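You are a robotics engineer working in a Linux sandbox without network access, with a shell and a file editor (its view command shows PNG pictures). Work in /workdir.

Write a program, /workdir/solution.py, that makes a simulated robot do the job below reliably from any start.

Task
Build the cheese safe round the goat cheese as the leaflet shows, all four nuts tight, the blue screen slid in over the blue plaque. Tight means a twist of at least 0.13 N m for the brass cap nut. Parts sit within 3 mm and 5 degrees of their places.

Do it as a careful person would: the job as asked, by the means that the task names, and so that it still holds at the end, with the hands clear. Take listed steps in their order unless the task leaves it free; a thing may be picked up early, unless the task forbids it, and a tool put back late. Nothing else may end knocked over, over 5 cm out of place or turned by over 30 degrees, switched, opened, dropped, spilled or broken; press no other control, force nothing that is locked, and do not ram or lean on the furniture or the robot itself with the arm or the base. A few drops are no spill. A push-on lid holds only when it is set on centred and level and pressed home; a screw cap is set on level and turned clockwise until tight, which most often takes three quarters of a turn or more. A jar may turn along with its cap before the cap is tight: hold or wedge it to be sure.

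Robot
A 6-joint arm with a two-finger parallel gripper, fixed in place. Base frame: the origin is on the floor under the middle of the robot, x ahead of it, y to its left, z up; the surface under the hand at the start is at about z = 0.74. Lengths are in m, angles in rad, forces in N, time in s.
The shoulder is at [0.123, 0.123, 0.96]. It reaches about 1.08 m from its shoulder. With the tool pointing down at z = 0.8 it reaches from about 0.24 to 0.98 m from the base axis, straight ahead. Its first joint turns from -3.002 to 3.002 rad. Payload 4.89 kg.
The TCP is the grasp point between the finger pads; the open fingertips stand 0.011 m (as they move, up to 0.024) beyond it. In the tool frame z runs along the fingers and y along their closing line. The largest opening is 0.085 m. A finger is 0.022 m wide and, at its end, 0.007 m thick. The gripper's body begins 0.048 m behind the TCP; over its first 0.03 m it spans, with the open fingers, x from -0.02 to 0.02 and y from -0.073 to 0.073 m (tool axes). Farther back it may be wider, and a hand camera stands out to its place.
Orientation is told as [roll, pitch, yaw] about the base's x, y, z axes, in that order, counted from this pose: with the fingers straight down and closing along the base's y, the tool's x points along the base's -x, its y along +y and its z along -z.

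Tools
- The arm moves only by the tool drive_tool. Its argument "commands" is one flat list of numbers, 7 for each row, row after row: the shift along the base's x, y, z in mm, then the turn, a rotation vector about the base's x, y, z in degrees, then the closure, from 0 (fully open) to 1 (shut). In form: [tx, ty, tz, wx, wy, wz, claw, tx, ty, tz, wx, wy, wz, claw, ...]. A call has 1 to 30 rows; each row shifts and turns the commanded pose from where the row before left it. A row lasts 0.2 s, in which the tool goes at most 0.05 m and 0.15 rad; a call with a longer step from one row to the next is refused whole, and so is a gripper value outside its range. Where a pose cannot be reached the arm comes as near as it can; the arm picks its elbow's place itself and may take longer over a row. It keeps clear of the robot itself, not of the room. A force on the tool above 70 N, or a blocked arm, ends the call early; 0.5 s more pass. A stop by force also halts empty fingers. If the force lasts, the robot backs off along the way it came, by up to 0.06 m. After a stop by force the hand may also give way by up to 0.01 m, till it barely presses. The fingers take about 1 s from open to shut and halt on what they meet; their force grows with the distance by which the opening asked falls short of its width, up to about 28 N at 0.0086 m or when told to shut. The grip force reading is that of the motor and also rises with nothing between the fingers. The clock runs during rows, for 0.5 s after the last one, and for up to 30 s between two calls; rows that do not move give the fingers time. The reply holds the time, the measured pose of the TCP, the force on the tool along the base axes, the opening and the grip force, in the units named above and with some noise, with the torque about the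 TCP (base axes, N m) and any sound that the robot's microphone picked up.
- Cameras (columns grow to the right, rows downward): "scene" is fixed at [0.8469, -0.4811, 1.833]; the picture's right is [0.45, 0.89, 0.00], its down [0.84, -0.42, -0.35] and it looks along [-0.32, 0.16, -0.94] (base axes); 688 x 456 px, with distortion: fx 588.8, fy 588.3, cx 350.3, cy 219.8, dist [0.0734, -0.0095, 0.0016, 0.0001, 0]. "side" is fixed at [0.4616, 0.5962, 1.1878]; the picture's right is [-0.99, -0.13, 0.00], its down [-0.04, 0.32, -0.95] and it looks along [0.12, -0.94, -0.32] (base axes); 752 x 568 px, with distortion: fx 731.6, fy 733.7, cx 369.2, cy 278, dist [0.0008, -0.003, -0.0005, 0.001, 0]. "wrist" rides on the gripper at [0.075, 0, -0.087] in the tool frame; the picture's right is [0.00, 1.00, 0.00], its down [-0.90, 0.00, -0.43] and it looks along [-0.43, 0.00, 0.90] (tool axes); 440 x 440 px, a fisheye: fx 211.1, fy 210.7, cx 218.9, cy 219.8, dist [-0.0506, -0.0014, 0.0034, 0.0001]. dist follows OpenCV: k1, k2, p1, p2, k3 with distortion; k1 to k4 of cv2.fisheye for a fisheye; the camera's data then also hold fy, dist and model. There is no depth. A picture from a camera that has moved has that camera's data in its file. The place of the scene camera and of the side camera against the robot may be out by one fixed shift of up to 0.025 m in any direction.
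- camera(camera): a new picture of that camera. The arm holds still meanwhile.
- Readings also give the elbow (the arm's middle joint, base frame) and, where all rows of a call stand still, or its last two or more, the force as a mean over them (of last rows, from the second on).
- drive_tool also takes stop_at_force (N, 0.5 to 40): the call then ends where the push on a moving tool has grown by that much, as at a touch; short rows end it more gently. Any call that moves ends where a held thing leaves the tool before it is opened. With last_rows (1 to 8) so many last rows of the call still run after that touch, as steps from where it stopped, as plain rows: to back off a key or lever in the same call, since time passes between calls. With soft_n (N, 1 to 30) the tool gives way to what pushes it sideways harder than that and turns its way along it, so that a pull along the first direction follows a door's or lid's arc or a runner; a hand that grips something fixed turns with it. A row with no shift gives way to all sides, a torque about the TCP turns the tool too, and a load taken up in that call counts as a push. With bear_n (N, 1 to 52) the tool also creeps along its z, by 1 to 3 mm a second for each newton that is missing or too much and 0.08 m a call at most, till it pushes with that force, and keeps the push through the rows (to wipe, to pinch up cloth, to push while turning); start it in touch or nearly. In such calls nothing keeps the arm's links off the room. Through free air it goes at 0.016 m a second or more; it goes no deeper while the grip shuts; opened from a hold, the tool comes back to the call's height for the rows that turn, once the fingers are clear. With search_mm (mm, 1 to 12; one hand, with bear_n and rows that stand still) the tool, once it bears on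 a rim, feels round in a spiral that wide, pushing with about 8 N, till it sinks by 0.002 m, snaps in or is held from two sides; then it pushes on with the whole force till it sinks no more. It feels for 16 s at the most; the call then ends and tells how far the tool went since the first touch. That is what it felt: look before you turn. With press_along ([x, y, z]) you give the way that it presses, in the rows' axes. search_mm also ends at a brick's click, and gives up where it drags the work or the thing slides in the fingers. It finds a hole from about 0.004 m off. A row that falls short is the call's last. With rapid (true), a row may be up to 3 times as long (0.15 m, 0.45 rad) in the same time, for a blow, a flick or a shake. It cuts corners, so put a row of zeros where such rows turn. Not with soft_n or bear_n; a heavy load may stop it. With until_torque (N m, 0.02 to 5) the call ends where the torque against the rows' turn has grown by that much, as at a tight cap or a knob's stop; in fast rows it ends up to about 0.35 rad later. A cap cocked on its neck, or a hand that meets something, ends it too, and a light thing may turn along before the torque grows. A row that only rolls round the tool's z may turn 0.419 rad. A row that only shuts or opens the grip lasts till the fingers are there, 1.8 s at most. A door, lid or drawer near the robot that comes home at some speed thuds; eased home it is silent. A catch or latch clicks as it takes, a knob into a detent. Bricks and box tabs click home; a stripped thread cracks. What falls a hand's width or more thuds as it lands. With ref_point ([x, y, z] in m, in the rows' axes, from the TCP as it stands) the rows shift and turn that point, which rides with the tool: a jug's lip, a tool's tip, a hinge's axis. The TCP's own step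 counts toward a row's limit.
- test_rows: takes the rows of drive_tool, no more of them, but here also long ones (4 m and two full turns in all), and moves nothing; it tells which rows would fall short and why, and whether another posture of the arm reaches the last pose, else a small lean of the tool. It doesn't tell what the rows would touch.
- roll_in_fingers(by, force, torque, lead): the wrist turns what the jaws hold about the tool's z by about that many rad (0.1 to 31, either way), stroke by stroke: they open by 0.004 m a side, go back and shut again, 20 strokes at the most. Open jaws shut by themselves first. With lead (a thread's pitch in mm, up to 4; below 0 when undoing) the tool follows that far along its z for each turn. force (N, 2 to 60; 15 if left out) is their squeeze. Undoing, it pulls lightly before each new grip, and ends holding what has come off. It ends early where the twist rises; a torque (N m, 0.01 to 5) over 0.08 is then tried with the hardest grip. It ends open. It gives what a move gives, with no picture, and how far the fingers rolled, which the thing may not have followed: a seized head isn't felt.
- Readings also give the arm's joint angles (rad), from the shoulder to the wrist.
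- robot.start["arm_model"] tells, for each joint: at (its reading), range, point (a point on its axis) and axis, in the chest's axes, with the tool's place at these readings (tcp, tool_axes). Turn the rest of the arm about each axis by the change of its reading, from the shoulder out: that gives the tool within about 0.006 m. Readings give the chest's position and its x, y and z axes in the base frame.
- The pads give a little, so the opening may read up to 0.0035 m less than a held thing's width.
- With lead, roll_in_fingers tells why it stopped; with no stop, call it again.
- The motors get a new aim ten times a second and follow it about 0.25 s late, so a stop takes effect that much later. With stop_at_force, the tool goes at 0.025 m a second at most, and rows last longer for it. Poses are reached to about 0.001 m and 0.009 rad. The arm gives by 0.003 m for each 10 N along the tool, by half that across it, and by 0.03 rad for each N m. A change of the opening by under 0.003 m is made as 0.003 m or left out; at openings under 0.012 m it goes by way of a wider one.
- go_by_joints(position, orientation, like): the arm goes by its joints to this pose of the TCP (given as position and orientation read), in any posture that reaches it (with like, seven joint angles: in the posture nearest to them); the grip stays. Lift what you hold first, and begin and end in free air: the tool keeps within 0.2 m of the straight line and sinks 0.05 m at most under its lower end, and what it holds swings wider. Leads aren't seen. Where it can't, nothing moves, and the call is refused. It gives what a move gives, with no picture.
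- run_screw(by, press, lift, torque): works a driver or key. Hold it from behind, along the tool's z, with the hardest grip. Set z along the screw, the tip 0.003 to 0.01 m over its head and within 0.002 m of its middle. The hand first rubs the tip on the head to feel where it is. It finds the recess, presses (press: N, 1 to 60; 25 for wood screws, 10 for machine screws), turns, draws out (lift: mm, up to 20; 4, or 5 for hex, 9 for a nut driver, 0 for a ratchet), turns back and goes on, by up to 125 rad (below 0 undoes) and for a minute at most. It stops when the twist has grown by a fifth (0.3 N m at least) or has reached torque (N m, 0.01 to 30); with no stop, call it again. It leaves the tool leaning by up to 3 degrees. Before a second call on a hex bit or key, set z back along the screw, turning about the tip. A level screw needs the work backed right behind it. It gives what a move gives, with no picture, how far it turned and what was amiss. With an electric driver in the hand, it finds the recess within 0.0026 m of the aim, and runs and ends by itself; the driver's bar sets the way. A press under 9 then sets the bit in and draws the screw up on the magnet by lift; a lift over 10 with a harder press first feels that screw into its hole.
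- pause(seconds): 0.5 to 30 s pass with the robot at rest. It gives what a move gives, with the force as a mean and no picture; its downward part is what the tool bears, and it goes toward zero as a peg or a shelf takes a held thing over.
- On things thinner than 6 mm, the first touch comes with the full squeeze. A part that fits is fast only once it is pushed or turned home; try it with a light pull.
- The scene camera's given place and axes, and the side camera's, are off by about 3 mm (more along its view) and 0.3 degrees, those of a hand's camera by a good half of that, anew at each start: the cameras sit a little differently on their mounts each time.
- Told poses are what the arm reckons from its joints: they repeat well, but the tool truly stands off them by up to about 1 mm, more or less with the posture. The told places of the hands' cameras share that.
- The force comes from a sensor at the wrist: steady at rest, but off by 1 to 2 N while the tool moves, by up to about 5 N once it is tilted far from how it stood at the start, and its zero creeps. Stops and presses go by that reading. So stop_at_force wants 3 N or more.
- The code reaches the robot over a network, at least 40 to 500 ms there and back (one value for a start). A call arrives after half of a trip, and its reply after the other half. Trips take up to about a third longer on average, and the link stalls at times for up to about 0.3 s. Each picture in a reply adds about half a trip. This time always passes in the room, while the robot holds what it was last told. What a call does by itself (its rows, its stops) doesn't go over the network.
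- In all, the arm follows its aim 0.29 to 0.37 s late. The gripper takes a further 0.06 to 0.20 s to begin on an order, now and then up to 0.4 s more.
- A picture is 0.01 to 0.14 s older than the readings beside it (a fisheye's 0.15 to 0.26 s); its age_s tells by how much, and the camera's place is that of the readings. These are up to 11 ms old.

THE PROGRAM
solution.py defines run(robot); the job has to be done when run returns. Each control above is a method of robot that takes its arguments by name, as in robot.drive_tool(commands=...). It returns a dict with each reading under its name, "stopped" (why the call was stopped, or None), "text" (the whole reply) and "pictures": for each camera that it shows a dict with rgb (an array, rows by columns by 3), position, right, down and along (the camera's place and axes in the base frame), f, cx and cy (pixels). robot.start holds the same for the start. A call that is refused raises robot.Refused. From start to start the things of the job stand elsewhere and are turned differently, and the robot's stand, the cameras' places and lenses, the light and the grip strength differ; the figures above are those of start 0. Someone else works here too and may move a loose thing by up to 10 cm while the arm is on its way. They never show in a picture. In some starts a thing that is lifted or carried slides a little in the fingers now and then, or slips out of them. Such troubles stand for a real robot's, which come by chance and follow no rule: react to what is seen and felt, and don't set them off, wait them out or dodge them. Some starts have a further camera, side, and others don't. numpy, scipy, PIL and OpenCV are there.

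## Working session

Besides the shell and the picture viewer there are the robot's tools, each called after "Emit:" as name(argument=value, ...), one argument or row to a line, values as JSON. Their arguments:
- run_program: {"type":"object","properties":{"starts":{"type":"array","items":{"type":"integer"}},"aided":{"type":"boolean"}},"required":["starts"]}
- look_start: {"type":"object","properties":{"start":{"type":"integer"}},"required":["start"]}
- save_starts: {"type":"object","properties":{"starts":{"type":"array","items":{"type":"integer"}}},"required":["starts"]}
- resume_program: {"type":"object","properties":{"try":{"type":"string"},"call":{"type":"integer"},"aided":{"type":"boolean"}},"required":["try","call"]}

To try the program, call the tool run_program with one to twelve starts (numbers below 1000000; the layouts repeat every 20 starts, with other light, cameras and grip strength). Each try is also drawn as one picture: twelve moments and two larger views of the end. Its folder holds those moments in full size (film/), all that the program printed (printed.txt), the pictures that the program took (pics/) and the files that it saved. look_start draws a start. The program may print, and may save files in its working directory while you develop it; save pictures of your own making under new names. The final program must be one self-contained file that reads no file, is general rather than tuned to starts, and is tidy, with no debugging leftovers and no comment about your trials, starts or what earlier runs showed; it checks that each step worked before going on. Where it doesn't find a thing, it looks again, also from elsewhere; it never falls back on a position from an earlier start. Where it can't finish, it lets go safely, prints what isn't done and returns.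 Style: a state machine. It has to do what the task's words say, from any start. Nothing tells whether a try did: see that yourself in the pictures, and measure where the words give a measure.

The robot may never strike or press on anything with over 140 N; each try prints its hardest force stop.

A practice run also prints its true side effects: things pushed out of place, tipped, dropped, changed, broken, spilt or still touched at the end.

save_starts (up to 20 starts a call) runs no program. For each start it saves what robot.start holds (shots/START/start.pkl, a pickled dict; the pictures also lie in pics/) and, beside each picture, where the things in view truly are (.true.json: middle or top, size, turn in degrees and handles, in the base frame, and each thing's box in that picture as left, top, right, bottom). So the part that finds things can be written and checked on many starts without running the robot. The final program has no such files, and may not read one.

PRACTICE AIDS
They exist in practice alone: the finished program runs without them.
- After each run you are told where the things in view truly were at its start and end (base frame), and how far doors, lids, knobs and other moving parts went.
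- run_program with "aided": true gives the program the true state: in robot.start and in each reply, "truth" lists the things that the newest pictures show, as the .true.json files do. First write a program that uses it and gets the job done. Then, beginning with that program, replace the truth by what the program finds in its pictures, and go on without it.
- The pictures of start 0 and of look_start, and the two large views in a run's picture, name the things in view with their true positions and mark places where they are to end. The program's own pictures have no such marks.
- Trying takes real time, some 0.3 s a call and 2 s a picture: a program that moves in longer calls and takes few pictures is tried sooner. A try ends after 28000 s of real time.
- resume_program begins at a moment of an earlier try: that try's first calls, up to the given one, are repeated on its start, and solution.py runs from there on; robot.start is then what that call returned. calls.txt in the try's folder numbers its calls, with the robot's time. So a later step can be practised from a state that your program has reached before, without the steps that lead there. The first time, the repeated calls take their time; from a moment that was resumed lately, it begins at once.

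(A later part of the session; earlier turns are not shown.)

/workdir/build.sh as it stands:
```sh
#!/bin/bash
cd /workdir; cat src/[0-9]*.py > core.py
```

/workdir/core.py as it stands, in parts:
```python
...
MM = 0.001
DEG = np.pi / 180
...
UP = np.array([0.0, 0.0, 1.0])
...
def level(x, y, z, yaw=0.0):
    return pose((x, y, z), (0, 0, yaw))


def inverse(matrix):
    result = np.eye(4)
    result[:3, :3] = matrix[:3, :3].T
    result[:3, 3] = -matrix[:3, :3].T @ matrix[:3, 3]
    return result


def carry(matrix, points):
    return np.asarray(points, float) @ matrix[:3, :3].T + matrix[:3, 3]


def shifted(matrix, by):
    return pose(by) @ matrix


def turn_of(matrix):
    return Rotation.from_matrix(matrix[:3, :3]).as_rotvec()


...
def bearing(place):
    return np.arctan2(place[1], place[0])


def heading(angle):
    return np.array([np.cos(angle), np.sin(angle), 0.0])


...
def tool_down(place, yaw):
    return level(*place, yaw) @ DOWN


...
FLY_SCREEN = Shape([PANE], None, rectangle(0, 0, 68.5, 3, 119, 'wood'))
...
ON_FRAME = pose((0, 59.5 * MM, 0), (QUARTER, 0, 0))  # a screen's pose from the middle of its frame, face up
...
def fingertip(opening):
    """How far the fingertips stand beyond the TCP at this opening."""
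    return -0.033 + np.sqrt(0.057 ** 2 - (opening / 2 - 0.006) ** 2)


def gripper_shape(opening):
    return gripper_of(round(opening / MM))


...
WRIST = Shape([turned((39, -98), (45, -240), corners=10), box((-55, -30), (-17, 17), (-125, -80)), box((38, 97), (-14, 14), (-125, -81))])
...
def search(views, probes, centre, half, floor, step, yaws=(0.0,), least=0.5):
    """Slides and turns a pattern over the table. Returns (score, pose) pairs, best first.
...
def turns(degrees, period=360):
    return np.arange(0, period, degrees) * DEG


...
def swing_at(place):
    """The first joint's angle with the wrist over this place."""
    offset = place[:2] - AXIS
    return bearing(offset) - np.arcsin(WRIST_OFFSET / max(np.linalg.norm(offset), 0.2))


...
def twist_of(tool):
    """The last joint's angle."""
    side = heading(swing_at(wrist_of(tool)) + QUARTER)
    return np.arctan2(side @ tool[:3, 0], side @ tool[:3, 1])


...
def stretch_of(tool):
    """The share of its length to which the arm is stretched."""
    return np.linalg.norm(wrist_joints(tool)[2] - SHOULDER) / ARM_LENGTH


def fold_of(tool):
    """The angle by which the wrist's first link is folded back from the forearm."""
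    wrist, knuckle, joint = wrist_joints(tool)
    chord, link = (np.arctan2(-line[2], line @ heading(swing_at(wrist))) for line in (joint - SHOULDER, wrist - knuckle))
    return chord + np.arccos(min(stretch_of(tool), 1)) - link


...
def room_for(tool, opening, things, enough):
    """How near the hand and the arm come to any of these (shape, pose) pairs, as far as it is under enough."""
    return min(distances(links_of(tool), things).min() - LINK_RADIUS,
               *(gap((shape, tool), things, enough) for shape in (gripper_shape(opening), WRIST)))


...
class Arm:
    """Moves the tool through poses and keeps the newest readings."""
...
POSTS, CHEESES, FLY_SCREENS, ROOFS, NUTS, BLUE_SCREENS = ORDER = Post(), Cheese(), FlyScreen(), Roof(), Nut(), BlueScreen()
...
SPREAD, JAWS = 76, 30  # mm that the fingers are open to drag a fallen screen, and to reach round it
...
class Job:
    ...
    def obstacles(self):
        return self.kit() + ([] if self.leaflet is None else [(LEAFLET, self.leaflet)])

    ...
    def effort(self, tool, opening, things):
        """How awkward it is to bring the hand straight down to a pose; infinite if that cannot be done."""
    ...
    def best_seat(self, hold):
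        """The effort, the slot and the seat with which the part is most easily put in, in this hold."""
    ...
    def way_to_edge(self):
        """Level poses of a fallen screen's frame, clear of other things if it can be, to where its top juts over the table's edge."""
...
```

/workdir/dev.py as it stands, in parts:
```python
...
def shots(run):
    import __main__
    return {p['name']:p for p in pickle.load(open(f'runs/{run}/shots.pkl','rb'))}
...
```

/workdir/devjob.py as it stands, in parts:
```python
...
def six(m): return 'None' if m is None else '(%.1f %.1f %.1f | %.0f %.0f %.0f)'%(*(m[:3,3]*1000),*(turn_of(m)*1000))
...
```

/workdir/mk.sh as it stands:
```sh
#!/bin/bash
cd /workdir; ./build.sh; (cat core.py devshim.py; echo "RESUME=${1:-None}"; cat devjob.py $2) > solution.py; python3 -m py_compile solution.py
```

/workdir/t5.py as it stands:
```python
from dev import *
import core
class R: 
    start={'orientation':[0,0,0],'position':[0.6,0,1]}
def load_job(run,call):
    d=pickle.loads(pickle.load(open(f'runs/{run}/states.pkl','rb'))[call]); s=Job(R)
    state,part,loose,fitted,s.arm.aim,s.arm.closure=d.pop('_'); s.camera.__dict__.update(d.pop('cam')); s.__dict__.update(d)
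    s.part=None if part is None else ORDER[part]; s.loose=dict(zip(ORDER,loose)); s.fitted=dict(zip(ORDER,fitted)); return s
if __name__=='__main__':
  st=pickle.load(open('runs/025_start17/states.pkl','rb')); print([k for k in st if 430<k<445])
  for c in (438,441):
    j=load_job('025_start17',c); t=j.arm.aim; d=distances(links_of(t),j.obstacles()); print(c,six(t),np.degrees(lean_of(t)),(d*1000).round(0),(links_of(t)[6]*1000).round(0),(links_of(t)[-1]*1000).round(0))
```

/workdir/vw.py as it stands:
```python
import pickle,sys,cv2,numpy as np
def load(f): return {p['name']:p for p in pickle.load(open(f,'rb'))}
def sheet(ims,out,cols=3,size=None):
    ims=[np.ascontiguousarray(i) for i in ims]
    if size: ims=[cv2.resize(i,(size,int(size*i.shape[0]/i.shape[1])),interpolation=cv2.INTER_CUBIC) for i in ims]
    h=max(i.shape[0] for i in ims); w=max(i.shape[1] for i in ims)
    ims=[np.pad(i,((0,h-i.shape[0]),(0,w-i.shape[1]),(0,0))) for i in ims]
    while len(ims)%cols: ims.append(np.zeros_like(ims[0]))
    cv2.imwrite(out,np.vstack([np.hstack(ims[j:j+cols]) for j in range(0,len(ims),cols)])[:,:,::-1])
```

View /workdir/v/a.png

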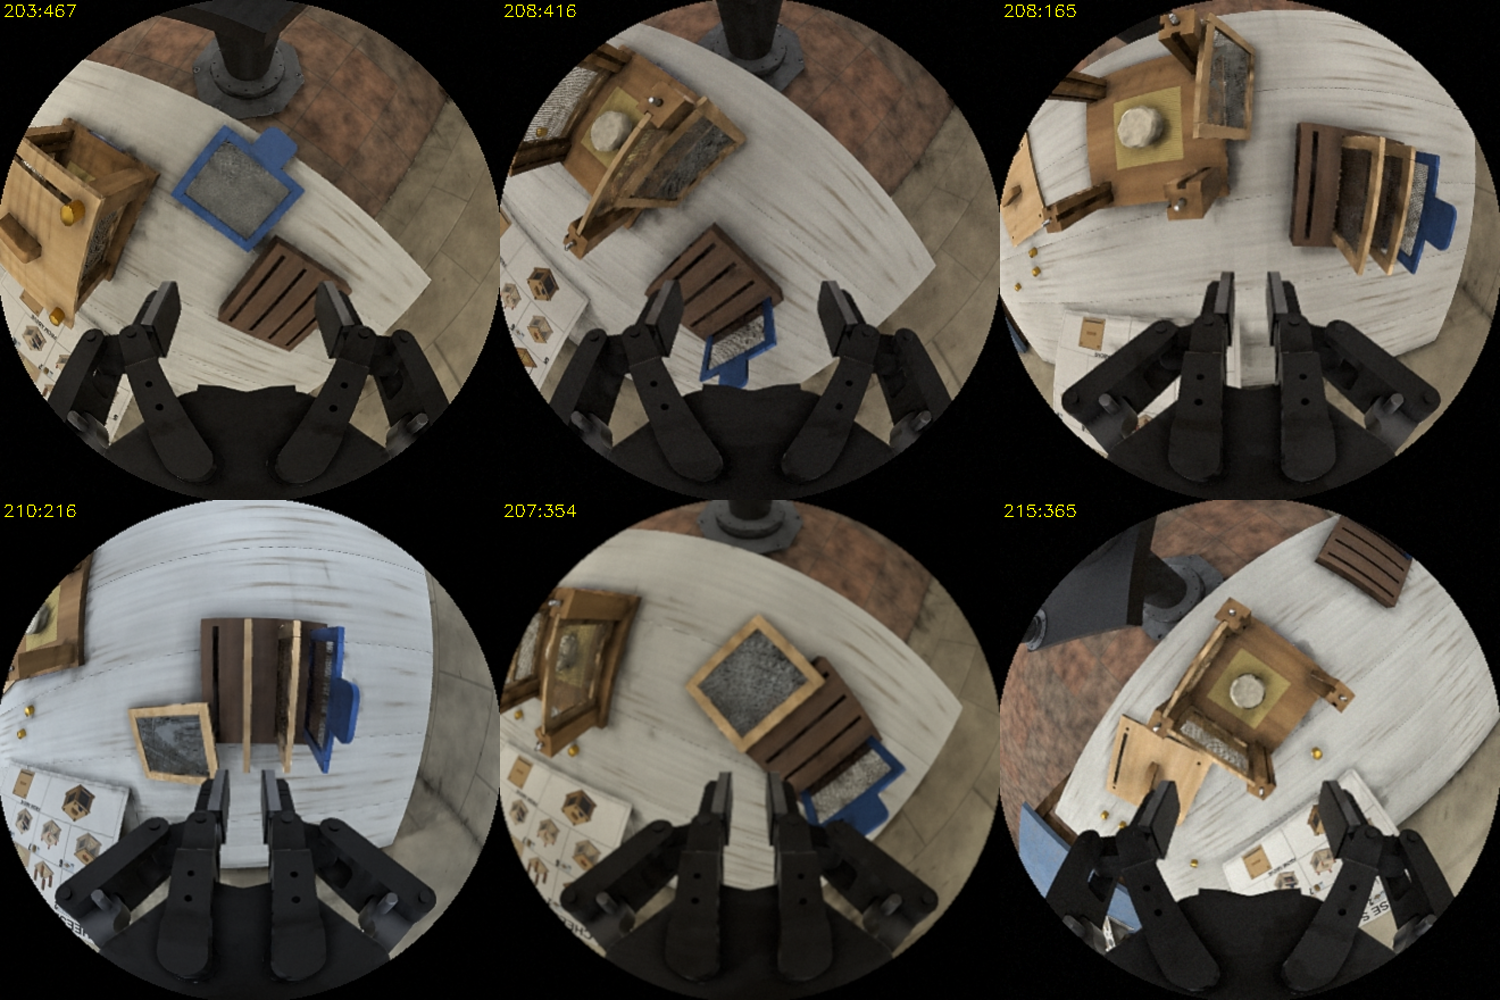

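```bash
cd /workdir; for f in runs/0[23]*/log.txt; do awk -v f=${f:5:14} '/^   RETRY/{r=$0} /^   DROP/{ if (r !~ /injected/) {split(r,a," "); getline n; print f, r ~ /screen/ ? a[2] a[3] " " a[4] : a[2] " " a[3], $0, (r ~ /screen/) ? n : ""} }' $f; done | sed 's/  */ /g; s/base \[[^]]*\]//' | cut -c1-210; grep -c "fly screen: it has to be gripped" runs/03[02]*/printed.txt | tr '\n' ' ' | sed 's/runs.//g; s/.printed.txt//g'
```

```text
020_start4/log nut ALIGN DROP nut from [ 469.37 -516.82 195.82] origin [ 478.47 -523.97]  t 6 
022_start18/lo cheese ALIGN DROP cheese from [ 380.8 -670.73 203.29] origin [ 379.8 -673.26]  t 4.7 
022_start19/lo cheese ALIGN DROP cheese from [ 525.69 -393.77 93.57] origin [ 181.03 -648.81]  t 16.9 
023_start17/lo nut ALIGN DROP nut from [ 367.25 -372.08 286.98] origin [ 384.85 -478.43]  t 7.2 
023_start17/lo nut ALIGN DROP nut from [ 399.53 -345.28 290.15] origin [ 464.17 -437.68]  t 7.0 
023_start17/lo nut ALIGN DROP nut from [ 404.65 -318.81 290.82] origin [ 486.24 -401.46]  t 6.5 
023_start17/lo nut ALIGN DROP nut from [ 374.16 -324.92 290.59] origin [ 427.37 -429.47]  t 6.5 
023_start17/lo nut ALIGN DROP nut from [ 350.4 -367.45 256.95] origin [ 355.71 -442.15]  t 6.3 
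023_start17/lo nut ALIGN DROP nut from [ 394.08 -436.53 195.33] origin [ 394.44 -437.08]  t 4.2 
023_start17/lo nut ALIGN DROP nut from [ 369.89 -348.34 290.92] origin [ 410.83 -456.89]  t 7.6 
023_start17/lo nut ALIGN DROP nut from [ 383.51 -336. 289.65] origin [ 452.36 -431.14]  t 7.2 
025_start17/lo nut ALIGN DROP nut from [ 449.4 -557.98 135.82] origin [ 449.21 -557.47]  t 4.2 
025_start17/lo nut PARK DROP nut from [ 524.56 -486.6 57.86] origin [ 526.48 -455.97]  t 23.0 
025_start17/lo nut ALIGN DROP nut from [ 278.2 -650.84 183.02] origin [ 278. -651.08]  t 4.5 
025_start17/lo nut LIFT DROP nut from [ 371.69 -669.88 34.48] origin [ 372.24 -669.97]  t 2.1 
026_start17/lo post ALIGN DROP post from [ 628.79 -436.02 196.11] origin [ 664.47 -428.14]  t 6.0 
026_start17/lo nut ALIGN DROP nut from [ 278.07 -651.24 136.43] origin [ 277.98 -650.99]  t 4.2 
026_start17/lo nut LIFT DROP nut from [ 264. -530.11 33.3 ] origin [ 263.78 -530.03]  t 1.9 
026_start17/lo nut ALIGN DROP nut from [ 264.99 -530.73 187.05] origin [ 265.17 -530.26]  t 4.5 
027_start1/log post SLIDE_IN DROP post from [ 349.68 -555.88 60.12] origin [ 527.35 -426.99]  t 25.4 
027_start1/log cheese LIFT DROP cheese from [ 101.05 -804.45 34.75] origin [ 100.81 -804.37]  t 2.3 
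027_start1/log cheese ALIGN DROP cheese from [ 347.64 -442.26 205.2 ] origin [ 99.18 -799.65]  t 7.3 
027_start100/l flyscreen ALIGN DROP fly screen from [784.96 -53.39 166.27] origin [785.25 -53.11]  t 5.5 NOW [([0.785, -0.051, 0.805], 2), ([0.806, -0.021, 0.805], 0)]
027_start100/l flyscreen LIFT DROP fly screen from [778.39 -69.08 65.42] origin [778.21 -69.04]  t 2.6 NOW [([0.778, -0.07, 0.832], 0)]
027_start100/l nut ALIGN DROP nut from [ 446.97 -480.35 194.47] origin [ 179. -540.13]  t 7.9 
027_start105/l roof ALIGN DROP roof from [ 351.25 -583.46 96.29] origin [ 350.84 -583.77]  t 4.7 
027_start105/l nut ALIGN DROP nut from [ 556.7 -604.67 119.51] origin [ 556.72 -604.48]  t 4.0 
027_start18/lo nut LIFT DROP nut from [ 594.3 -486.09 34.37] origin [ 593.91 -486.41]  t 2.3 
027_start19/lo post LIFT DROP post from [ 399.29 -273.24 34.52] origin [ 399.66 -272.63]  t 2.0 
027_start19/lo nut ALIGN DROP nut from [ 389.99 -644.94 153.13] origin [ 389.4 -645.13]  t 3.7 
027_start19/lo nut ALIGN DROP nut from [ 323.94 -556.93 179.21] origin [ 323.39 -556.75]  t 3.9 
027_start3/log post ALIGN DROP post from [668.88 -46.12 196.49] origin [673.28 -44.55]  t 5.3 
027_start3/log nut ALIGN DROP nut from [ 614.01 -362.83 128.73] origin [ 613.77 -363.23]  t 4.1 
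027_start3/log nut ALIGN DROP nut from [ 573.36 -110.69 195.69] origin [ 671.45 -517.32]  t 7.3 
027_start3/log nut ALIGN DROP nut from [ 603.62 -157.97 183.63] origin [ 604.15 -158.8 ]  t 4.6 
027_start4/log roof ALIGN DROP roof from [ 200.17 -517.19 188.2 ] origin [ 200.41 -517.38]  t 5.3 
027_start4/log roof ALIGN DROP roof from [ 214.76 -512.75 193.86] origin [ 200.02 -517.76]  t 5.9 
027_start4/log roof ALIGN DROP roof from [ 200.69 -516.19 170.45] origin [ 201.01 -516.01]  t 5.3 
032_start100/l roof ALIGN DROP roof from [ 379.38 -535.54 169.79] origin [ 379.64 -535.75]  t 6.1 
032_start1047/ nut ALIGN DROP nut from [ 532.35 -629.46 196.72] origin [ 398.17 -786.3 ]  t 6.4 
032_start1047/ nut PARK DROP nut from [ 391.85 -662.92 117.47] origin [ 422.74 -664.1 ]  t 12.0 
032_start108/l cheese ALIGN DROP cheese from [ 486.23 -291.26 203.37] origin [ 382.47 -470.26]  t 6.3 
032_start108/l flyscreen ALIGN DROP fly screen from [548.21 300.44 144.89] origin [547.1 300.43]  t 4.5 NOW [([0.548, 0.301, 0.805], 0), ([0.554, 0.338, 0.805], 0)]
032_start109/l nut ALIGN DROP nut from [ 665.83 -471.34 197.61] origin [ 667.51 -473.79]  t 5.6 
032_start16/lo nut LIFT DROP nut from [ 389.01 -590.96 32.52] origin [ 388.81 -591.06]  t 2.2 
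032_start18/lo flyscreen ALIGN DROP fly screen from [ 691.8 -270.07 188.52] origin [ 692.45 -269.32]  t 4.5 NOW [([0.637, -0.353, 0.759], 106)]
032_start19/lo nut ALIGN DROP nut from [ 251.5 -777.61 190.12] origin [ 251.54 -777.76]  t 4.1 
038_start207/l flyscreen LIFT DROP fly screen from [ 722.85 -203.37 64.98] origin [ 723.36 -203.48]  t 2.1 NOW [([0.667, -0.23, 0.786], 79)]
038_start210/l flyscreen LIFT DROP fly screen from [600.39 481.42 38.5 ] origin [600.36 481.1 ]  t 2.0 NOW [([0.6, 0.481, 0.805], 0), ([0.605, 0.519, 0.805], 0)]
032_start100:1 032_start1019:1 032_start1036:1 032_start1047:1 032_start106:1 032_start107:1 032_start108:1 032_start109:1 032_start110:1 032_start16:1 032_start18:1 032_start19:1 
```

```bash
cd /workdir; cat > t30.py <<'E'
from t5 import *
import sys
T=pickle.load(open('tables.pkl','rb'))
part=FLY_SCREENS
for n in sorted(T):
  r=T[n][1]; st=pickle.load(open(f'runs/{r}/states.pkl','rb'))
  c=[k for k in st if pickle.loads(st[k])['_'][:2]==('APPROACH',2) and len(pickle.loads(st[k])['_'][3][2])==2]
  if not c: print(n,'none'); continue
  j=load_job(r,c[0]); things=j.obstacles(); out=[]
  for lean,x in ((24,0),(24,12),(30,0),(30,6),(30,12),(36,0),(36,6),(42,0)):
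    best=(np.inf,np.inf)
    for s in (1,-1):
      for sx in (1,-1):
        hold=part.hold(sx*x,part.tips+part.bite/2+lean/8,0,s*lean,part.bite/2)
        pick=min(j.effort(j.where@level(0,0,0,t)@hold,part.wide,things) for t in part.symmetry)
        if pick<np.inf:
            put=j.best_seat(hold)[0]
            if pick+min(put,50)<best[0]+min(best[1],50): best=(pick,put)
    out.append('%d/%d: %4.1f %4.1f'%(lean,x,*best))
  print('%2d'%n,' | '.join(out))
E
python3 t30.py
```

```text
 0 24/0:  inf  inf | 24/12:  inf  inf | 30/0:  inf  inf | 30/6:  inf  inf | 30/12:  inf  inf | 36/0:  inf  inf | 36/6:  inf  inf | 42/0:  inf  inf
1 none
 2 24/0:  inf  inf | 24/12:  inf  inf | 30/0:  inf  inf | 30/6:  inf  inf | 30/12:  inf  inf | 36/0:  inf  inf | 36/6:  inf  inf | 42/0:  inf  inf
3 none
4 none
5 none
6 none
7 none
8 none
9 none
10 none
11 none
12 none
13 none
14 none
15 none
16 none
17 none
18 none
19 none
```

```bash
cd /workdir; grep -h "SCREEN OFF" runs/02[7-9]*/log.txt runs/03[0-2]*/log.txt | head -30; python3 - <<'E'
from dev import *
import glob
for r in sorted(glob.glob('runs/03[02]_*')+glob.glob('runs/027*')):
    try: S=shots(r[5:])
    except Exception: continue
    out=[]
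    for p in S.values():
        if p.get('held') is not None and p['part']=='fly screen' and p['tag'].startswith('LIFT') and abs(inverse(p['held'])[0,3])>0.02:
            w=p['tool']@p['held']; c=carry(w,FLY_SCREEN.middle)
            xs=[x for x in p['read']['truth'] if x['name']=='fly screen']
            x=min(xs,key=lambda x:np.linalg.norm(np.subtract(x['centre'],c)))
            out.append((p['name'],(w[:3,:3].T@(x['centre']-c)*1000).round(1),x['tilt']))
    print(r,out)
E
```

```text
   SCREEN OFF #259 [-0.53 -0.47  3.84] 0
   SCREEN OFF #262 [ 0.03 -0.44  3.04] 0
   SCREEN OFF #291 [-10.27  -0.42  -0.18] 0
   SCREEN OFF #293 [-9.64  0.22 -0.  ] 0
   SCREEN OFF #305 [-17.21  -0.02  -0.25] 0
   SCREEN OFF #307 [-17.95  -0.13   0.11] 0
   SCREEN OFF #505 [-0.12  0.42  6.36] 0
   SCREEN OFF #201 [-0.78  0.19  6.13] 0
   SCREEN OFF #204 [-0.89  0.26  5.62] 0
   SCREEN OFF #271 [-8.59  0.29 -1.67] 0
   SCREEN OFF #274 [-9.48  0.06 -1.99] 0
   SCREEN OFF #277 [-9.11 -0.2  -1.88] 0
   SCREEN OFF #283 [-9.48 -0.12 -1.11] 0
   SCREEN OFF #286 [-8.84  0.42 -1.78] 0
   SCREEN OFF #291 [-8.97  0.05 -1.4 ] 0
   SCREEN OFF #297 [-8.94  0.48 -1.29] 0
   SCREEN OFF #302 [-9.07  0.38 -1.54] 1
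   SCREEN OFF #307 [-8.6   0.38 -2.1 ] 0
   SCREEN OFF #312 [-8.29  0.09 -0.97] 0
   SCREEN OFF #327 [-5.66 -0.28 -2.05] 0
   SCREEN OFF #329 [-5.77  0.28 -1.36] 0
   SCREEN OFF #332 [-5.88  0.04 -1.58] 0
   SCREEN OFF #335 [-5.71  0.41 -2.18] 0
   SCREEN OFF #338 [-5.7   0.41 -2.18] 0
   SCREEN OFF #342 [-5.39  0.05 -1.99] 0
   SCREEN OFF #346 [-5.54  0.16 -1.38] 0
   SCREEN OFF #350 [-5.33  0.38 -2.07] 0
   SCREEN OFF #354 [-5.18  0.37  2.8 ] 0
   SCREEN OFF #358 [-5.17  0.48  2.21] 0
   SCREEN OFF #385 [0.41 0.44 5.72] 0
runs/027_start1 [('280', array([ 0.3,  0.5, -0.3]), 0)]
runs/027_start100 [('260', array([-0.2, -0.5,  1.7]), 0)]
runs/027_start101 [('261', array([0.5, 0.5, 0.7]), 0)]
runs/027_start102 [('233', array([-0.2,  0. ,  1.4]), 0)]
runs/027_start103 [('200', array([-0.1,  0.4,  0.6]), 0)]
runs/027_start104 [('234', array([ 0.3,  0.1, -7.9]), 2)]
runs/027_start105 [('233', array([ 0.3, -0.1,  0.5]), 0)]
runs/027_start16 [('221', array([-0.8, -0. ,  2.5]), 0)]
runs/027_start18 [('197', array([0. , 0.4, 1. ]), 0)]
runs/027_start19 [('238', array([-0.5,  0.1,  0.9]), 0)]
runs/027_start3 [('245', array([-0.2, -1.3,  0.2]), 0)]
runs/027_start4 [('239', array([0.2, 0.1, 1.9]), 0)]
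runs/032_start100 [('242', array([-0.3, -0.3,  1. ]), 0)]
runs/032_start1019 [('212', array([-0.2, -0.7,  0.8]), 0)]
runs/032_start1036 [('233', array([ 0.2, -0.3, -0.6]), 0)]
runs/032_start1047 [('206', array([1. , 0.3, 1.1]), 0)]
runs/032_start106 [('209', array([-0.2, -0.1, -0.2]), 0)]
runs/032_start107 [('208', array([-0.4,  0.5,  1.4]), 0)]
runs/032_start108 [('268', array([-0.3, -0.2,  2. ]), 0)]
runs/032_start109 [('200', array([-0.6,  0.7, -0.6]), 0)]
runs/032_start110 [('226', array([-0. , -0.4,  1.2]), 0)]
runs/032_start16 [('187', array([1.2, 0.5, 3.1]), 0)]
runs/032_start18 [('225', array([0.6, 0.2, 1.1]), 0)]
runs/032_start19 [('231', array([-0.9,  0.2,  0.1]), 0)]
```

```bash
cd /workdir; for f in runs/02[0-7]*/log.txt runs/03[28]*/log.txt; do echo -n "${f:5:14} $(grep -A2 -m1 'GRASP:fly' $f | grep -m1 drive | awk '{print $NF}') ; "; done | sed 's/.log.*; /; /; s/\/l[og.tx]*//g; s/\///g'; echo; grep -n "is_centred" src/*; ls old; ls runs | head -30 | tr '\n' ' '
```

```text
020_start10 0.0 ; 020_start11 0.0 ; 020_start4; 
src/60_kinds.py:13:def is_centred(hold):
src/70_job.py:175:            if cost + pick >= best[0] or not is_upright(where) or not is_centred(hold):
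src/70_job.py:388:        tool, slant = rest @ inverse(self.held), UP + rest[:3, 0] * (not is_centred(inverse(self.held)))
src/70_job.py:513:        if is_centred(self.hold):
safe_036.py
src_032
src_ctx3
src_ctx4
002_start0 003_start0 004_start0 004_start1 004_start2 004_start3 004_start4 004_start5 004_start6 004_start7 004_start8 004_start9 005_start0 006_start0 007_start0 007_start1 008_start0 008_start1 008_start2 008_start3 009_start1 009_start2 010_start2 011_start1 012_start2 013_start2 014_start2 015_start3 015_start4 015_start5 
```

```bash
cd /workdir; for f in runs/02[0-7]*/log.txt runs/03[28]*/log.txt; do n=${f#runs/}; n=${n%/log.txt}; g=$(awk '/GRASP:fly/{f=1} f&&/ drive /{print $(NF); exit}' $f); echo -n "$n:$g "; done; echo; grep -l "hold x -44" runs/01*/log.txt runs/020*/log.txt | head -3;  grep -h "hold x -44" runs/01*/log.txt runs/020*/log.txt | sort | uniq -c
```

```text
020_start10:0.0 020_start11:0.0 020_start4:N 020_start5:0.1 020_start6:0.1 020_start7:0.0 020_start8:0.1 020_start9:0.1 021_start4: 022_start12:29.8 022_start13:35.5 022_start14:35.4 022_start15:28.3 022_start16:38.8 022_start17:20.1 022_start18:41.0 022_start19:21.6 022_start21:37.7 022_start23:18.7 023_start17:19.7 024_start17: 025_start17:19.7 026_start17:19.8 027_start1:41.8 027_start100:35.2 027_start101:29.2 027_start102:28.6 027_start103:22.7 027_start104:43.0 027_start105:22.2 027_start16:38.1 027_start18:41.6 027_start19:21.6 027_start3:31.9 027_start4:41.5 032_start100:35.7 032_start1019:25.7 032_start1036:27.7 032_start1047:20.5 032_start106:23.6 032_start107:36.3 032_start108:34.5 032_start109:28.5 032_start110:31.2 032_start16:37.9 032_start18:41.5 032_start19:21.3 038_start203:29.8 038_start205:18.4 038_start207:34.7 038_start208:25.8 038_start210:21.6 038_start215:25.2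 
runs/019_start0/log.txt
runs/019_start1/log.txt
runs/019_start3/log.txt
      3    plan fly screen hold x -44 lean 0 0
      5    plan fly screen hold x -44 lean 0 1
      4    plan fly screen hold x -44 lean 0 2
```

```bash
cd /workdir; for f in $(grep -l "hold x -44 lean 0 [012]" runs/0*/log.txt); do echo "### $f"; awk '/hold x -44 lean 0 [012]/{f=1} f&&/(lower|seen|RETRY|SCREEN|SLID|MISS)/{print substr($0,1,120); n++} /CHOOSE:roof|LOCATE:roof/{exit} n>7{exit}' $f; done
```

```text
### runs/019_start0/log.txt
   lower fly screen 0.2
   seen fly screen #320 [0.85, 0.86, 0.53, 0.65] (0.0 0.4 0.9 | -0 -0 -6) true [ 0.69 -0.28  0.3 ]
   RETRY fly screen CHOOSE -> SURVEY #320 none is seen
   RETRY fly screen CHOOSE -> SURVEY #342 none is seen
### runs/019_start1/log.txt
   lower fly screen 120.2
   lower fly screen 120.0
   lower fly screen 119.3
   lower fly screen 119.2
   lower fly screen 118.6
   SCREEN OFF #350 [1.68 0.02 2.96] 3
   lower fly screen 119.4
   lower fly screen 118.8
### runs/019_start3/log.txt
   SCREEN OFF #347 [ 2.53 -0.7   2.8 ] 4
   SCREEN OFF #349 [ 6.09 -0.43  6.91] 7
   RETRY fly screen ALIGN -> ALIGN #349 the safe has moved
   SCREEN OFF #351 [ 5.68 -0.55  6.56] 7
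   RETRY fly screen ALIGN -> PARK #354 it has slid in the fingers
   SCREEN OFF #356 [ 5.2  -0.86  6.85] 7
   RETRY fly screen LOCATE -> CHOOSE #390 it is not where it was
   RETRY fly screen CHOOSE -> SURVEY #390 none is seen
### runs/019_start4/log.txt
   SCREEN OFF #234 [ 2.53  0.29 18.44] 13
   SCREEN OFF #236 [ 2.92 -0.08 18.76] 13
   RETRY fly screen ALIGN -> PARK #239 it has slid in the fingers
   SCREEN OFF #241 [ 2.4  -0.76 18.41] 13
   SCREEN OFF #268 [-2.55 -0.02 -0.77] 6
   SCREEN OFF #283 [-0.52 -0.52  4.97] 0
   SCREEN OFF #286 [-0.5  -0.88  4.37] 0
   lower fly screen 6.8
### runs/020_start10/log.txt
== SLIDE_IN:fly screen call 221 t 487
   lower fly screen 0.4
   seen fly screen #229 [0.94, 0.93, 0.57, 0.57] (0.0 0.2 1.6 | -0 0 -1) true [ 1.15 -0.21  1.61]
   RETRY fly screen CHOOSE -> SURVEY #229 none is seen
   RETRY fly screen CHOOSE -> SURVEY #251 none is seen
### runs/020_start11/log.txt
== SLIDE_IN:fly screen call 202 t 541
   lower fly screen 0.8
   seen fly screen #210 [0.93, 0.93, 0.39, 0.39] (-0.0 0.3 0.7 | 0 -0 1) true [-1.14  0.75  0.67]
   RETRY fly screen CHOOSE -> SURVEY #210 none is seen
   RETRY fly screen CHOOSE -> SURVEY #232 none is seen
### runs/020_start4/log.txt
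== SLIDE_IN:fly screen call 213 t 486
   lower fly screen 119.6
   SCREEN OFF #216 [0.54 0.09 2.56] 4
   lower fly screen 119.6
   lower fly screen 119.5
   lower fly screen 119.5
   lower fly screen 119.5
   lower fly screen 119.4
### runs/020_start5/log.txt
== SLIDE_IN:fly screen call 209 t 494
   lower fly screen 0.8
   seen fly screen #217 [0.93, 0.92, 0.48, 0.41] (0.0 0.1 0.1 | -0 0 -4) true [-0.45  0.22  1.26]
### runs/020_start6/log.txt
== SLIDE_IN:fly screen call 217 t 484
   lower fly screen 0.5
   seen fly screen #225 [0.97, 0.98, 0.59, 0.61] (0.0 -0.3 2.1 | 0 -0 2) true [1.06 0.29 1.09]
### runs/020_start7/log.txt
== SLIDE_IN:fly screen call 211 t 475
   lower fly screen 0.7
   seen fly screen #219 [0.95, 0.95, 0.54, 0.55] (0.0 0.3 1.8 | -0 0 -2) true [0.07 0.05 0.8 ]
### runs/020_start8/log.txt
== SLIDE_IN:fly screen call 206 t 486
   lower fly screen 0.8
   seen fly screen #214 [0.95, 0.95, 0.5, 0.49] (-0.0 -0.3 2.6 | 0 0 -2) true [0.77 0.59 0.97]
   RETRY fly screen CHOOSE -> SURVEY #214 none is seen
   RETRY fly screen CHOOSE -> SURVEY #236 none is seen
### runs/020_start9/log.txt
== SLIDE_IN:fly screen call 217 t 525
   lower fly screen 0.4
   seen fly screen #225 [0.91, 0.9, 0.51, 0.48] (-0.0 -0.2 0.5 | -0 0 0) true [0.34 0.28 1.97]
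```

```bash
cd /workdir; cat > t31.py <<'E'
from t5 import *
def why(j,tool,opening,things):
    outline = np.vstack([gripper_shape(opening * MM).points, WRIST.points])
    names={id(v):k for k,v in vars(core).items() if isinstance(v,Shape)}
    r=min(((room_for(shifted(tool,UP*z),opening*MM,[t],0.03),names.get(id(t[0])),z) for t in things for z in (0,0.03,0.07,0.13)),key=lambda p:p[0])
    return 'tw %.1f st %.2f fold %.0f low %.1f room %.1f %s %.2f'%(twist_of(tool),stretch_of(tool),np.degrees(fold_of(tool)),(carry(tool, outline)[:, 2].min()-j.floor)*1000,r[0]*1000,r[1],r[2])
for r,c in (('038_start203',467),('038_start207',354),('038_start210',216)):
    j=load_job(r,c); print(r,six(j.where),[[six(w) for w in j.loose[p]] for p in (FLY_SCREENS,BLUE_SCREENS)],six(j.rack))
    fr=j.way_to_edge(); height=(j.where @ inverse(ON_FRAME))[2, 3] - fr[0][2, 3]; print(height,[(f[:2,3]*1000).round() for f in fr[:3]])
    for yaw in turns(60):
        press=tool_down((0, 0, height + 3 * MM + fingertip(SPREAD * MM)), yaw)
        print('  ',' | '.join(why(j,f@press,SPREAD,j.obstacles()) for f in fr[:2]))
E
python3 t31.py; awk '/#358/,/#374/' runs/038_start215/log.txt | cut -c1-160
```

```text
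038_start203 (409.5 201.4 742.7 | 1243.0 -1288.0 -1344.6) [[], []] (460.3 358.4 739.1 | -0.0 -0.0 -3124.1)
-0.0014515244841176722 [array([350., 209.]), array([329., 211.]), array([309., 211.])]
   tw 1.9 st 0.29 fold 64 low 4.5 room 30.0 BASE_WITH_RODS 0.00 | tw 2.2 st 0.27 fold 64 low 4.5 room 30.0 BASE_WITH_RODS 0.00
   tw 0.9 st 0.29 fold 64 low 4.5 room 15.5 RACK 0.00 | tw 1.1 st 0.27 fold 64 low 4.5 room 18.0 RACK 0.00
   tw -0.2 st 0.29 fold 64 low 4.5 room 30.0 BASE_WITH_RODS 0.00 | tw 0.1 st 0.27 fold 64 low 4.5 room 30.0 BASE_WITH_RODS 0.00
   tw -1.2 st 0.29 fold 64 low 4.5 room 30.0 BASE_WITH_RODS 0.00 | tw -1.0 st 0.27 fold 64 low 4.5 room 30.0 BASE_WITH_RODS 0.00
   tw -2.3 st 0.29 fold 64 low 4.5 room 15.5 RACK 0.00 | tw -2.0 st 0.27 fold 64 low 4.5 room 18.0 RACK 0.00
   tw 3.0 st 0.29 fold 64 low 4.5 room 30.0 BASE_WITH_RODS 0.00 | tw -3.1 st 0.27 fold 64 low 4.5 room 30.0 BASE_WITH_RODS 0.00
038_start207 (608.5 -264.6 741.3 | 784.6 1182.9 1706.0) [['(582.9 -216.3 817.0 | 1417.9 -1119.1 1598.0)'], ['(806.9 -161.5 743.3 | 0.0 0.0 -1134.5)']] (755.2 -185.6 738.3 | 0.0 0.0 -1134.5)
0.020431530667900266 [array([ 660., -242.]), array([ 656., -258.]), array([ 656., -287.])]
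   tw -2.6 st 0.66 fold 42 low 26.4 room -5.6 RACK 0.00 | tw -2.6 st 0.66 fold 42 low 26.4 room -12.3 FLY_SCREEN 0.03
   tw 2.7 st 0.66 fold 42 low 26.4 room 0.9 RACK 0.00 | tw 2.6 st 0.66 fold 42 low 26.4 room -1.4 FLY_SCREEN 0.00
   tw 1.6 st 0.66 fold 42 low 26.4 room 1.5 RACK 0.00 | tw 1.6 st 0.66 fold 42 low 26.4 room -0.0 FLY_SCREEN 0.00
   tw 0.6 st 0.66 fold 42 low 26.4 room -5.6 RACK 0.00 | tw 0.5 st 0.66 fold 42 low 26.4 room -12.3 FLY_SCREEN 0.03
   tw -0.5 st 0.66 fold 42 low 26.4 room -12.0 FLY_SCREEN 0.00 | tw -0.5 st 0.66 fold 42 low 26.4 room -12.4 FLY_SCREEN 0.00
   tw -1.5 st 0.66 fold 42 low 26.4 room -11.8 FLY_SCREEN 0.00 | tw -1.6 st 0.66 fold 42 low 26.4 room -13.2 FLY_SCREEN 0.00
038_start210 (743.2 403.8 759.7 | 1387.8 -1077.4 -1399.1) [['(624.8 338.6 816.9 | -305.6 -1809.2 -2294.6)', '(337.8 109.6 844.6 | 1755.2 828.2 1859.5)', '(610.6 518.0 743.8 | 0.0 0.0 -69.8)', '(613.3 555.9 743.8 | 0.0 0.0 -69.8)'], ['(615.9 593.8 743.8 | 0.0 0.0 -69.8)']] (612.0 537.0 738.8 | 0.0 0.0 -69.8)
0.018183620721460958 [array([684., 404.]), array([707., 392.]), array([687., 372.])]
   tw 2.0 st 0.78 fold 34 low 24.2 room -2.9 FLY_SCREEN 0.00 | tw 1.9 st 0.79 fold 32 low 24.2 room -2.7 FLY_SCREEN 0.03
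   tw 0.9 st 0.78 fold 34 low 24.2 room -4.7 FLY_SCREEN 0.00 | tw 0.9 st 0.79 fold 32 low 24.2 room -4.0 FLY_SCREEN 0.00
   tw -0.1 st 0.78 fold 34 low 24.2 room -12.6 FLY_SCREEN 0.00 | tw -0.2 st 0.79 fold 32 low 24.2 room -4.9 FLY_SCREEN 0.00
   tw -1.2 st 0.78 fold 34 low 24.2 room -2.9 FLY_SCREEN 0.00 | tw -1.2 st 0.79 fold 32 low 24.2 room -2.7 FLY_SCREEN 0.03
   tw -2.2 st 0.78 fold 34 low 24.2 room -4.7 FLY_SCREEN 0.00 | tw -2.3 st 0.79 fold 32 low 24.2 room -4.0 FLY_SCREEN 0.00
   tw 3.0 st 0.78 fold 34 low 24.2 room -12.6 FLY_SCREEN 0.00 | tw 3.0 st 0.79 fold 32 low 24.2 room -4.9 FLY_SCREEN 0.00
  #358 drive 14 z 776.6 F [-0.3, 0.2, -1.3] w 76.9 0.0 
  #359 drive 14 3.5 z 761.8 F [-0.9, 0.8, -0.8] w 71.6 0.1 stopped in row 13: touch
  #360 drive 8 6 z 759.5 F [-0.8, 0.0, 5.9] w 77.7 2.2 
  #361 drive 7 z 760.3 F [0.4, 0.3, -1.2] w 76.4 0.3 stopped in row 1: the held thing left the tool; the commanded pose is now the measured one
   RETRY fly screen DRAG -> RECOVER #361 stopped in row 1: the held thing left the tool; the commanded pose is now the measured one
== RECOVER:fly screen call 361 t 837
  #362 drive 3 z 760.3 F [0.13, -0.09, -1.56] w 76.4 0.2 
  #363 drive 7 z 800.2 F [-0.7, -0.1, -1.4] w 76.4 0.2 
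  #364 drive 26 z 1059.6 F [-0.3, 0.5, -2.4] w 76.4 0.0 
   track #365 0.95 [ 0.28 -0.12  0.  ] true-est [0.92 0.76]
== CHOOSE:fly screen call 365 t 846
== LOCATE:fly screen call 365 t 846
  #366 drive 20 z 964.4 F [0.0, 0.0, -1.4] w 76.4 0.1 
== REACH_IN:fly screen call 367 t 851
  #368 drive 29 z 959.7 F [-1.8, -0.1, 1.5] w 30.9 0.1 out of reach, approached as far as the arm can: row 19 (row 19: the arm would meet the robot's body; shor
  #369 drive 30 6 z 815.7 F [-1.9, 0.8, 1.2] w 30.9 0.0 
  #370 drive 15 6 z 743.8 F [-1.0, 0.1, 0.9] w 30.9 0.0 heard: thud, thud
== GRASP:fly screen call 370 t 867
   NOTE lying true-est [ 0.28  0.74 -0.04] 90 25.0 29
  #371 drive 3 z 743.7 F [-1.07, 0.05, 0.9] w 0.0 21.6 
  #372 drive 3 z 743.7 F [-0.98, 0.03, 0.91] w 18.9 0.1 
  #373 drive 8 z 743.6 F [-1.2, -0.1, 1.0] w 18.9 0.1 
  #374 drive 7 z 783.7 F [-1.1, 0.2, 0.9] w 18.9 0.1 
```

```bash
cd /workdir; for f in runs/02[2-9]*/log.txt runs/03[0-28]*/log.txt; do awk -v f=${f:5:14} '/^==/{s=$2} /out of reach/{sub(/.*\(row [0-9]*: /,""); print s, substr($0,1,32)}' $f; done | sed 's/:[a-z]* / /' | sort | uniq -c; python3 - <<'E'
from dev import *
import glob,re
for r in sorted(glob.glob('runs/03[28]_*')+glob.glob('runs/027*')):
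    S=shots(r[5:]); 
    for p in S.values():
        if "robot's body" in p['last'].get('text',''):
            t=p['tool']; print(r,p['name'],np.degrees(p['last']['joint angles']).round(),(t[:3,3]*1000).round(),'%.2f'%stretch_of(t),p['last']['elbow'])
E
grep -rn "test_rows" runs/00*/calls.txt | head -3; sed -n 368p runs/038_start215/calls.txt | cut -c1-300; grep -n "^368\|^ *368" runs/038_start215/calls.txt | cut -c1-300
```

```text
     20  joint 6 at its end (1 is at the 
      1 ALIGN the arm would meet the robot's b
      1 REACH_IN the arm would meet the robot's b
     28 SURVEY the arm would meet the robot's b
runs/027_start1 20 [-114.    9.    0.   84.   92.   90.  -20.] [ -48. -562. 1120.] 0.75 [0.0392, -0.0632, 1.3799]
runs/027_start101 20 [-114.    9.    0.   84.   93.   90.  -20.] [ -49. -563. 1118.] 0.75 [0.039, -0.0641, 1.3801]
runs/027_start16 696 [-115.    0.    0.   94.   94.   90.  -22.] [ -23. -502. 1118.] 0.68 [0.066, -0.0029, 1.385]
runs/032_start1047 383 [-108.   19.    0.   70.   90.   90.  -17.] [ -14. -644. 1119.] 0.82 [0.0221, -0.1361, 1.361]
runs/032_start1047 489 [-110.   16.    0.   75.   91.   90.  -18.] [ -19. -617. 1119.] 0.79 [0.0279, -0.111, 1.3688]
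runs/032_start18 250 [-115.    6.    0.   87.   93.   90.  -21.] [ -42. -545. 1120.] 0.73 [0.0471, -0.046, 1.3819]
runs/032_start18 272 [-115.    4.    0.   90.   94.   90.  -21.] [ -34. -529. 1119.] 0.71 [0.0549, -0.0281, 1.3841]
runs/032_start18 296 [-115.    0.    0.   93.   94.   90.  -22.] [ -25. -505. 1119.] 0.69 [0.0651, -0.0049, 1.3848]
runs/032_start19 472 [-115.    7.    0.   86.   93.   90.  -20.] [ -43. -550. 1119.] 0.73 [0.0448, -0.0501, 1.3819]
runs/038_start207 22 [-110.   16.    0.   76.   92.   90.  -18.] [ -19. -618. 1118.] 0.79 [0.0269, -0.112, 1.369]
runs/038_start207 304 [-109.   19.    0.   70.   90.   90.  -17.] [ -14. -644. 1119.] 0.82 [0.0218, -0.1359, 1.3609]
runs/038_start207 337 [-109.   21.    0.   69.   90.   90.  -17.] [ -18. -651. 1118.] 0.82 [0.0189, -0.143, 1.358]
runs/038_start208 376 [ 48. -16.   0. 107.  91.  90. -12.] [ 206.  367. 1119.] 0.59 [-0.0251, -0.0849, 1.3678]
runs/038_start215 306 [-115.   -3.    0.   96.   93.   90.  -23.] [ -16. -485. 1120.] 0.67 [0.075, 0.015, 1.3852]
runs/038_start215 384 [-115.   -2.    0.   95.   94.   90.  -23.] [ -19. -491. 1120.] 0.68 [0.072, 0.0091, 1.3851]
runs/038_start215 406 [-115.    0.    0.   93.   94.   90.  -22.] [ -25. -506. 1120.] 0.69 [0.0649, -0.0049, 1.3849]
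runs/038_start215 593 [-115.    0.    0.   94.   94.   90.  -22.] [ -23. -503. 1119.] 0.69 [0.0659, -0.0032, 1.385]
runs/038_start215 609 [-115.   -2.    0.   95.   94.   90.  -23.] [ -18. -490. 1121.] 0.68 [0.0721, 0.01, 1.385]
runs/038_start215 634 [-115.   -5.    0.   98.   93.   90.  -23.] [ -10. -472. 1121.] 0.66 [0.08, 0.0279, 1.3837]
runs/038_start215 658 [-114.   -6.    0.   99.   93.   90.  -24.] [   4. -460. 1120.] 0.65 [0.086, 0.0411, 1.382]
runs/038_start215 730 [-113.   -7.    0.  100.   93.   90.  -25.] [  11. -458. 1119.] 0.64 [0.0872, 0.0451, 1.3819]
368 856.8 s drive_tool
368:368 856.8 s drive_tool
```

```bash
cd /workdir; for f in runs/02[2-9]*/log.txt runs/03[0-28]*/log.txt; do awk -v f=${f:5:14} '/^==/{s=$2} /out of reach/&&s!~/SURVEY/{print f,s,substr($0,1,230)}' $f; done | awk '!s[$1 $2]++' | cut -c1-250; cat > x7.py <<'E'
def run(robot):
    arm=Arm(robot)
    for z in (0.80,0.96,1.12):
      for r in (0.3,0.38,0.5,0.65,0.8):
        out=[]
        for sgn in (1,-1):
            a0=bearing(arm.aim[:3,3]); angs=np.linspace(a0,sgn*150*DEG,29)
            poses=[tool_down(r*heading(a)+UP*z,swing_at(r*heading(a))) for a in angs]
            st=[arm.aim]+poses
            rows=[[*((b-a)[:3,3]/MM),*(turn_of(b@inverse(a))/DEG),0] for a,b in zip(st,poses)]
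            rep=robot.test_rows(commands=np.round(rows,4).ravel().tolist())
            import re
            m=re.search(r'row[s]? (\d+)',rep['text'])
            out.append(round(np.degrees(angs[int(m.group(1))-1])) if m else None)
            if z==0.8 and r in(0.3,0.5): print({k:v for k,v in rep.items() if k in('stopped',)},list(rep),rep['text'][:420])
        print(z,r,out)
    print(robot.test_rows(commands=[1,0,0,0,0,0,0]))
E
./mk.sh None x7.py
```

```text
024_start17/lo    #528 drive 1 z 914.7 F [-1.4, -2.0, -1.1] w 18.9 20.6 out of reach, approached as far as the arm can: row 1 (row 1: joint 6 at its end (1 is at the shoulder); short by 0.001 m and 0.07 rad)
024_start17/lo    #529 drive 1 z 914.7 F [1.2, 0.1, -1.0] w 18.9 20.5 out of reach, approached as far as the arm can: row 1 (row 1: joint 6 at its end (1 is at the shoulder); short by 0.001 m and 0.14 rad)
024_start17/lo    #530 drive 1 z 914.7 F [4.3, 0.1, -0.8] w 18.9 20.7 out of reach, approached as far as the arm can: row 1 (row 1: joint 6 at its end (1 is at the shoulder); short by 0.001 m and 0.14 rad)
024_start17/lo    #531 drive 1 z 914.5 F [5.2, 0.0, -0.6] w 18.9 21.1 out of reach, approached as far as the arm can: row 1 (row 1: joint 6 at its end (1 is at the shoulder); short by 0.001 m and 0.14 rad)
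024_start17/lo    #532 drive 1 z 914.5 F [5.5, -0.3, -0.2] w 18.9 20.7 out of reach, approached as far as the arm can: row 1 (row 1: joint 6 at its end (1 is at the shoulder); short by 0.001 m and 0.14 rad)
024_start17/lo    #533 drive 1 z 914.6 F [5.5, 2.6, -0.3] w 18.9 20.2 out of reach, approached as far as the arm can: row 1 (row 1: joint 6 at its end (1 is at the shoulder); short by 0.001 m and 0.14 rad)
024_start17/lo    #534 drive 1 z 914.5 F [5.6, -0.5, -0.5] w 18.9 20.6 out of reach, approached as far as the arm can: row 1 (row 1: joint 6 at its end (1 is at the shoulder); short by 0.001 m and 0.14 rad)
024_start17/lo    #535 drive 1 z 914.6 F [5.6, 2.2, 0.2] w 18.9 20.6 out of reach, approached as far as the arm can: row 1 (row 1: joint 6 at its end (1 is at the shoulder); short by 0.001 m and 0.14 rad)
024_start17/lo    #545 drive 1 z 916.1 F [0.8, -2.5, -0.8] w 18.9 21.0 out of reach, approached as far as the arm can: row 1 (row 1: joint 6 at its end (1 is at the shoulder); short by 0.001 m and 0.087 rad)
024_start17/lo    #546 drive 1 z 916.1 F [3.7, 0.3, -1.0] w 18.9 21.3 out of reach, approached as far as the arm can: row 1 (row 1: joint 6 at its end (1 is at the shoulder); short by 0.001 m and 0.087 rad)
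024_start17/lo    #547 drive 1 z 916.1 F [5.0, -0.6, -0.9] w 18.9 20.4 out of reach, approached as far as the arm can: row 1 (row 1: joint 6 at its end (1 is at the shoulder); short by 0.001 m and 0.087 rad)
024_start17/lo    #548 drive 1 z 916.3 F [5.0, -0.1, -1.1] w 18.9 20.4 out of reach, approached as far as the arm can: row 1 (row 1: joint 6 at its end (1 is at the shoulder); short by 0.001 m and 0.087 rad)
024_start17/lo    #558 drive 1 z 912.2 F [0.8, 0.0, -0.9] w 18.9 20.3 out of reach, approached as far as the arm can: row 1 (row 1: joint 6 at its end (1 is at the shoulder); short by 0.001 m and 0.07 rad)
024_start17/lo    #559 drive 1 z 912.2 F [4.2, 0.1, -0.7] w 18.9 20.8 out of reach, approached as far as the arm can: row 1 (row 1: joint 6 at its end (1 is at the shoulder); short by 0.001 m and 0.087 rad)
024_start17/lo    #560 drive 1 z 912.1 F [5.1, 2.3, -0.6] w 18.9 21.1 out of reach, approached as far as the arm can: row 1 (row 1: joint 6 at its end (1 is at the shoulder); short by 0.001 m and 0.087 rad)
024_start17/lo    #561 drive 1 z 912.2 F [5.1, 0.4, -1.1] w 18.9 21.3 out of reach, approached as far as the arm can: row 1 (row 1: joint 6 at its end (1 is at the shoulder); short by 0.001 m and 0.087 rad)
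024_start17/lo    #571 drive 1 z 913.5 F [0.7, 0.7, -0.7] w 18.9 21.3 out of reach, approached as far as the arm can: row 1 (row 1: joint 6 at its end (1 is at the shoulder); short by 0.001 m and 0.07 rad)
024_start17/lo    #572 drive 1 z 913.5 F [4.3, 0.6, -1.1] w 18.9 21.1 out of reach, approached as far as the arm can: row 1 (row 1: joint 6 at its end (1 is at the shoulder); short by 0.001 m and 0.087 rad)
024_start17/lo    #573 drive 1 z 913.4 F [5.3, 1.1, -0.7] w 18.9 20.6 out of reach, approached as far as the arm can: row 1 (row 1: joint 6 at its end (1 is at the shoulder); short by 0.001 m and 0.087 rad)
024_start17/lo    #574 drive 1 z 913.5 F [5.1, 0.8, -0.8] w 18.9 20.8 out of reach, approached as far as the arm can: row 1 (row 1: joint 6 at its end (1 is at the shoulder); short by 0.001 m and 0.087 rad)
038_start215/l ALIGN:fly   #213 drive 30 z 1031.3 F [-2.6, 1.2, 1.9] w 6.1 26.1 out of reach, approached as far as the arm can: row 8 (row 8: the arm would meet the robot's body; short by 0.008 m and 0.0 rad)
038_start215/l REACH_IN:fly   #368 drive 29 z 959.7 F [-1.8, -0.1, 1.5] w 30.9 0.1 out of reach, approached as far as the arm can: row 19 (row 19: the arm would meet the robot's body; short by 0.003 m and 0.052 rad)
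```

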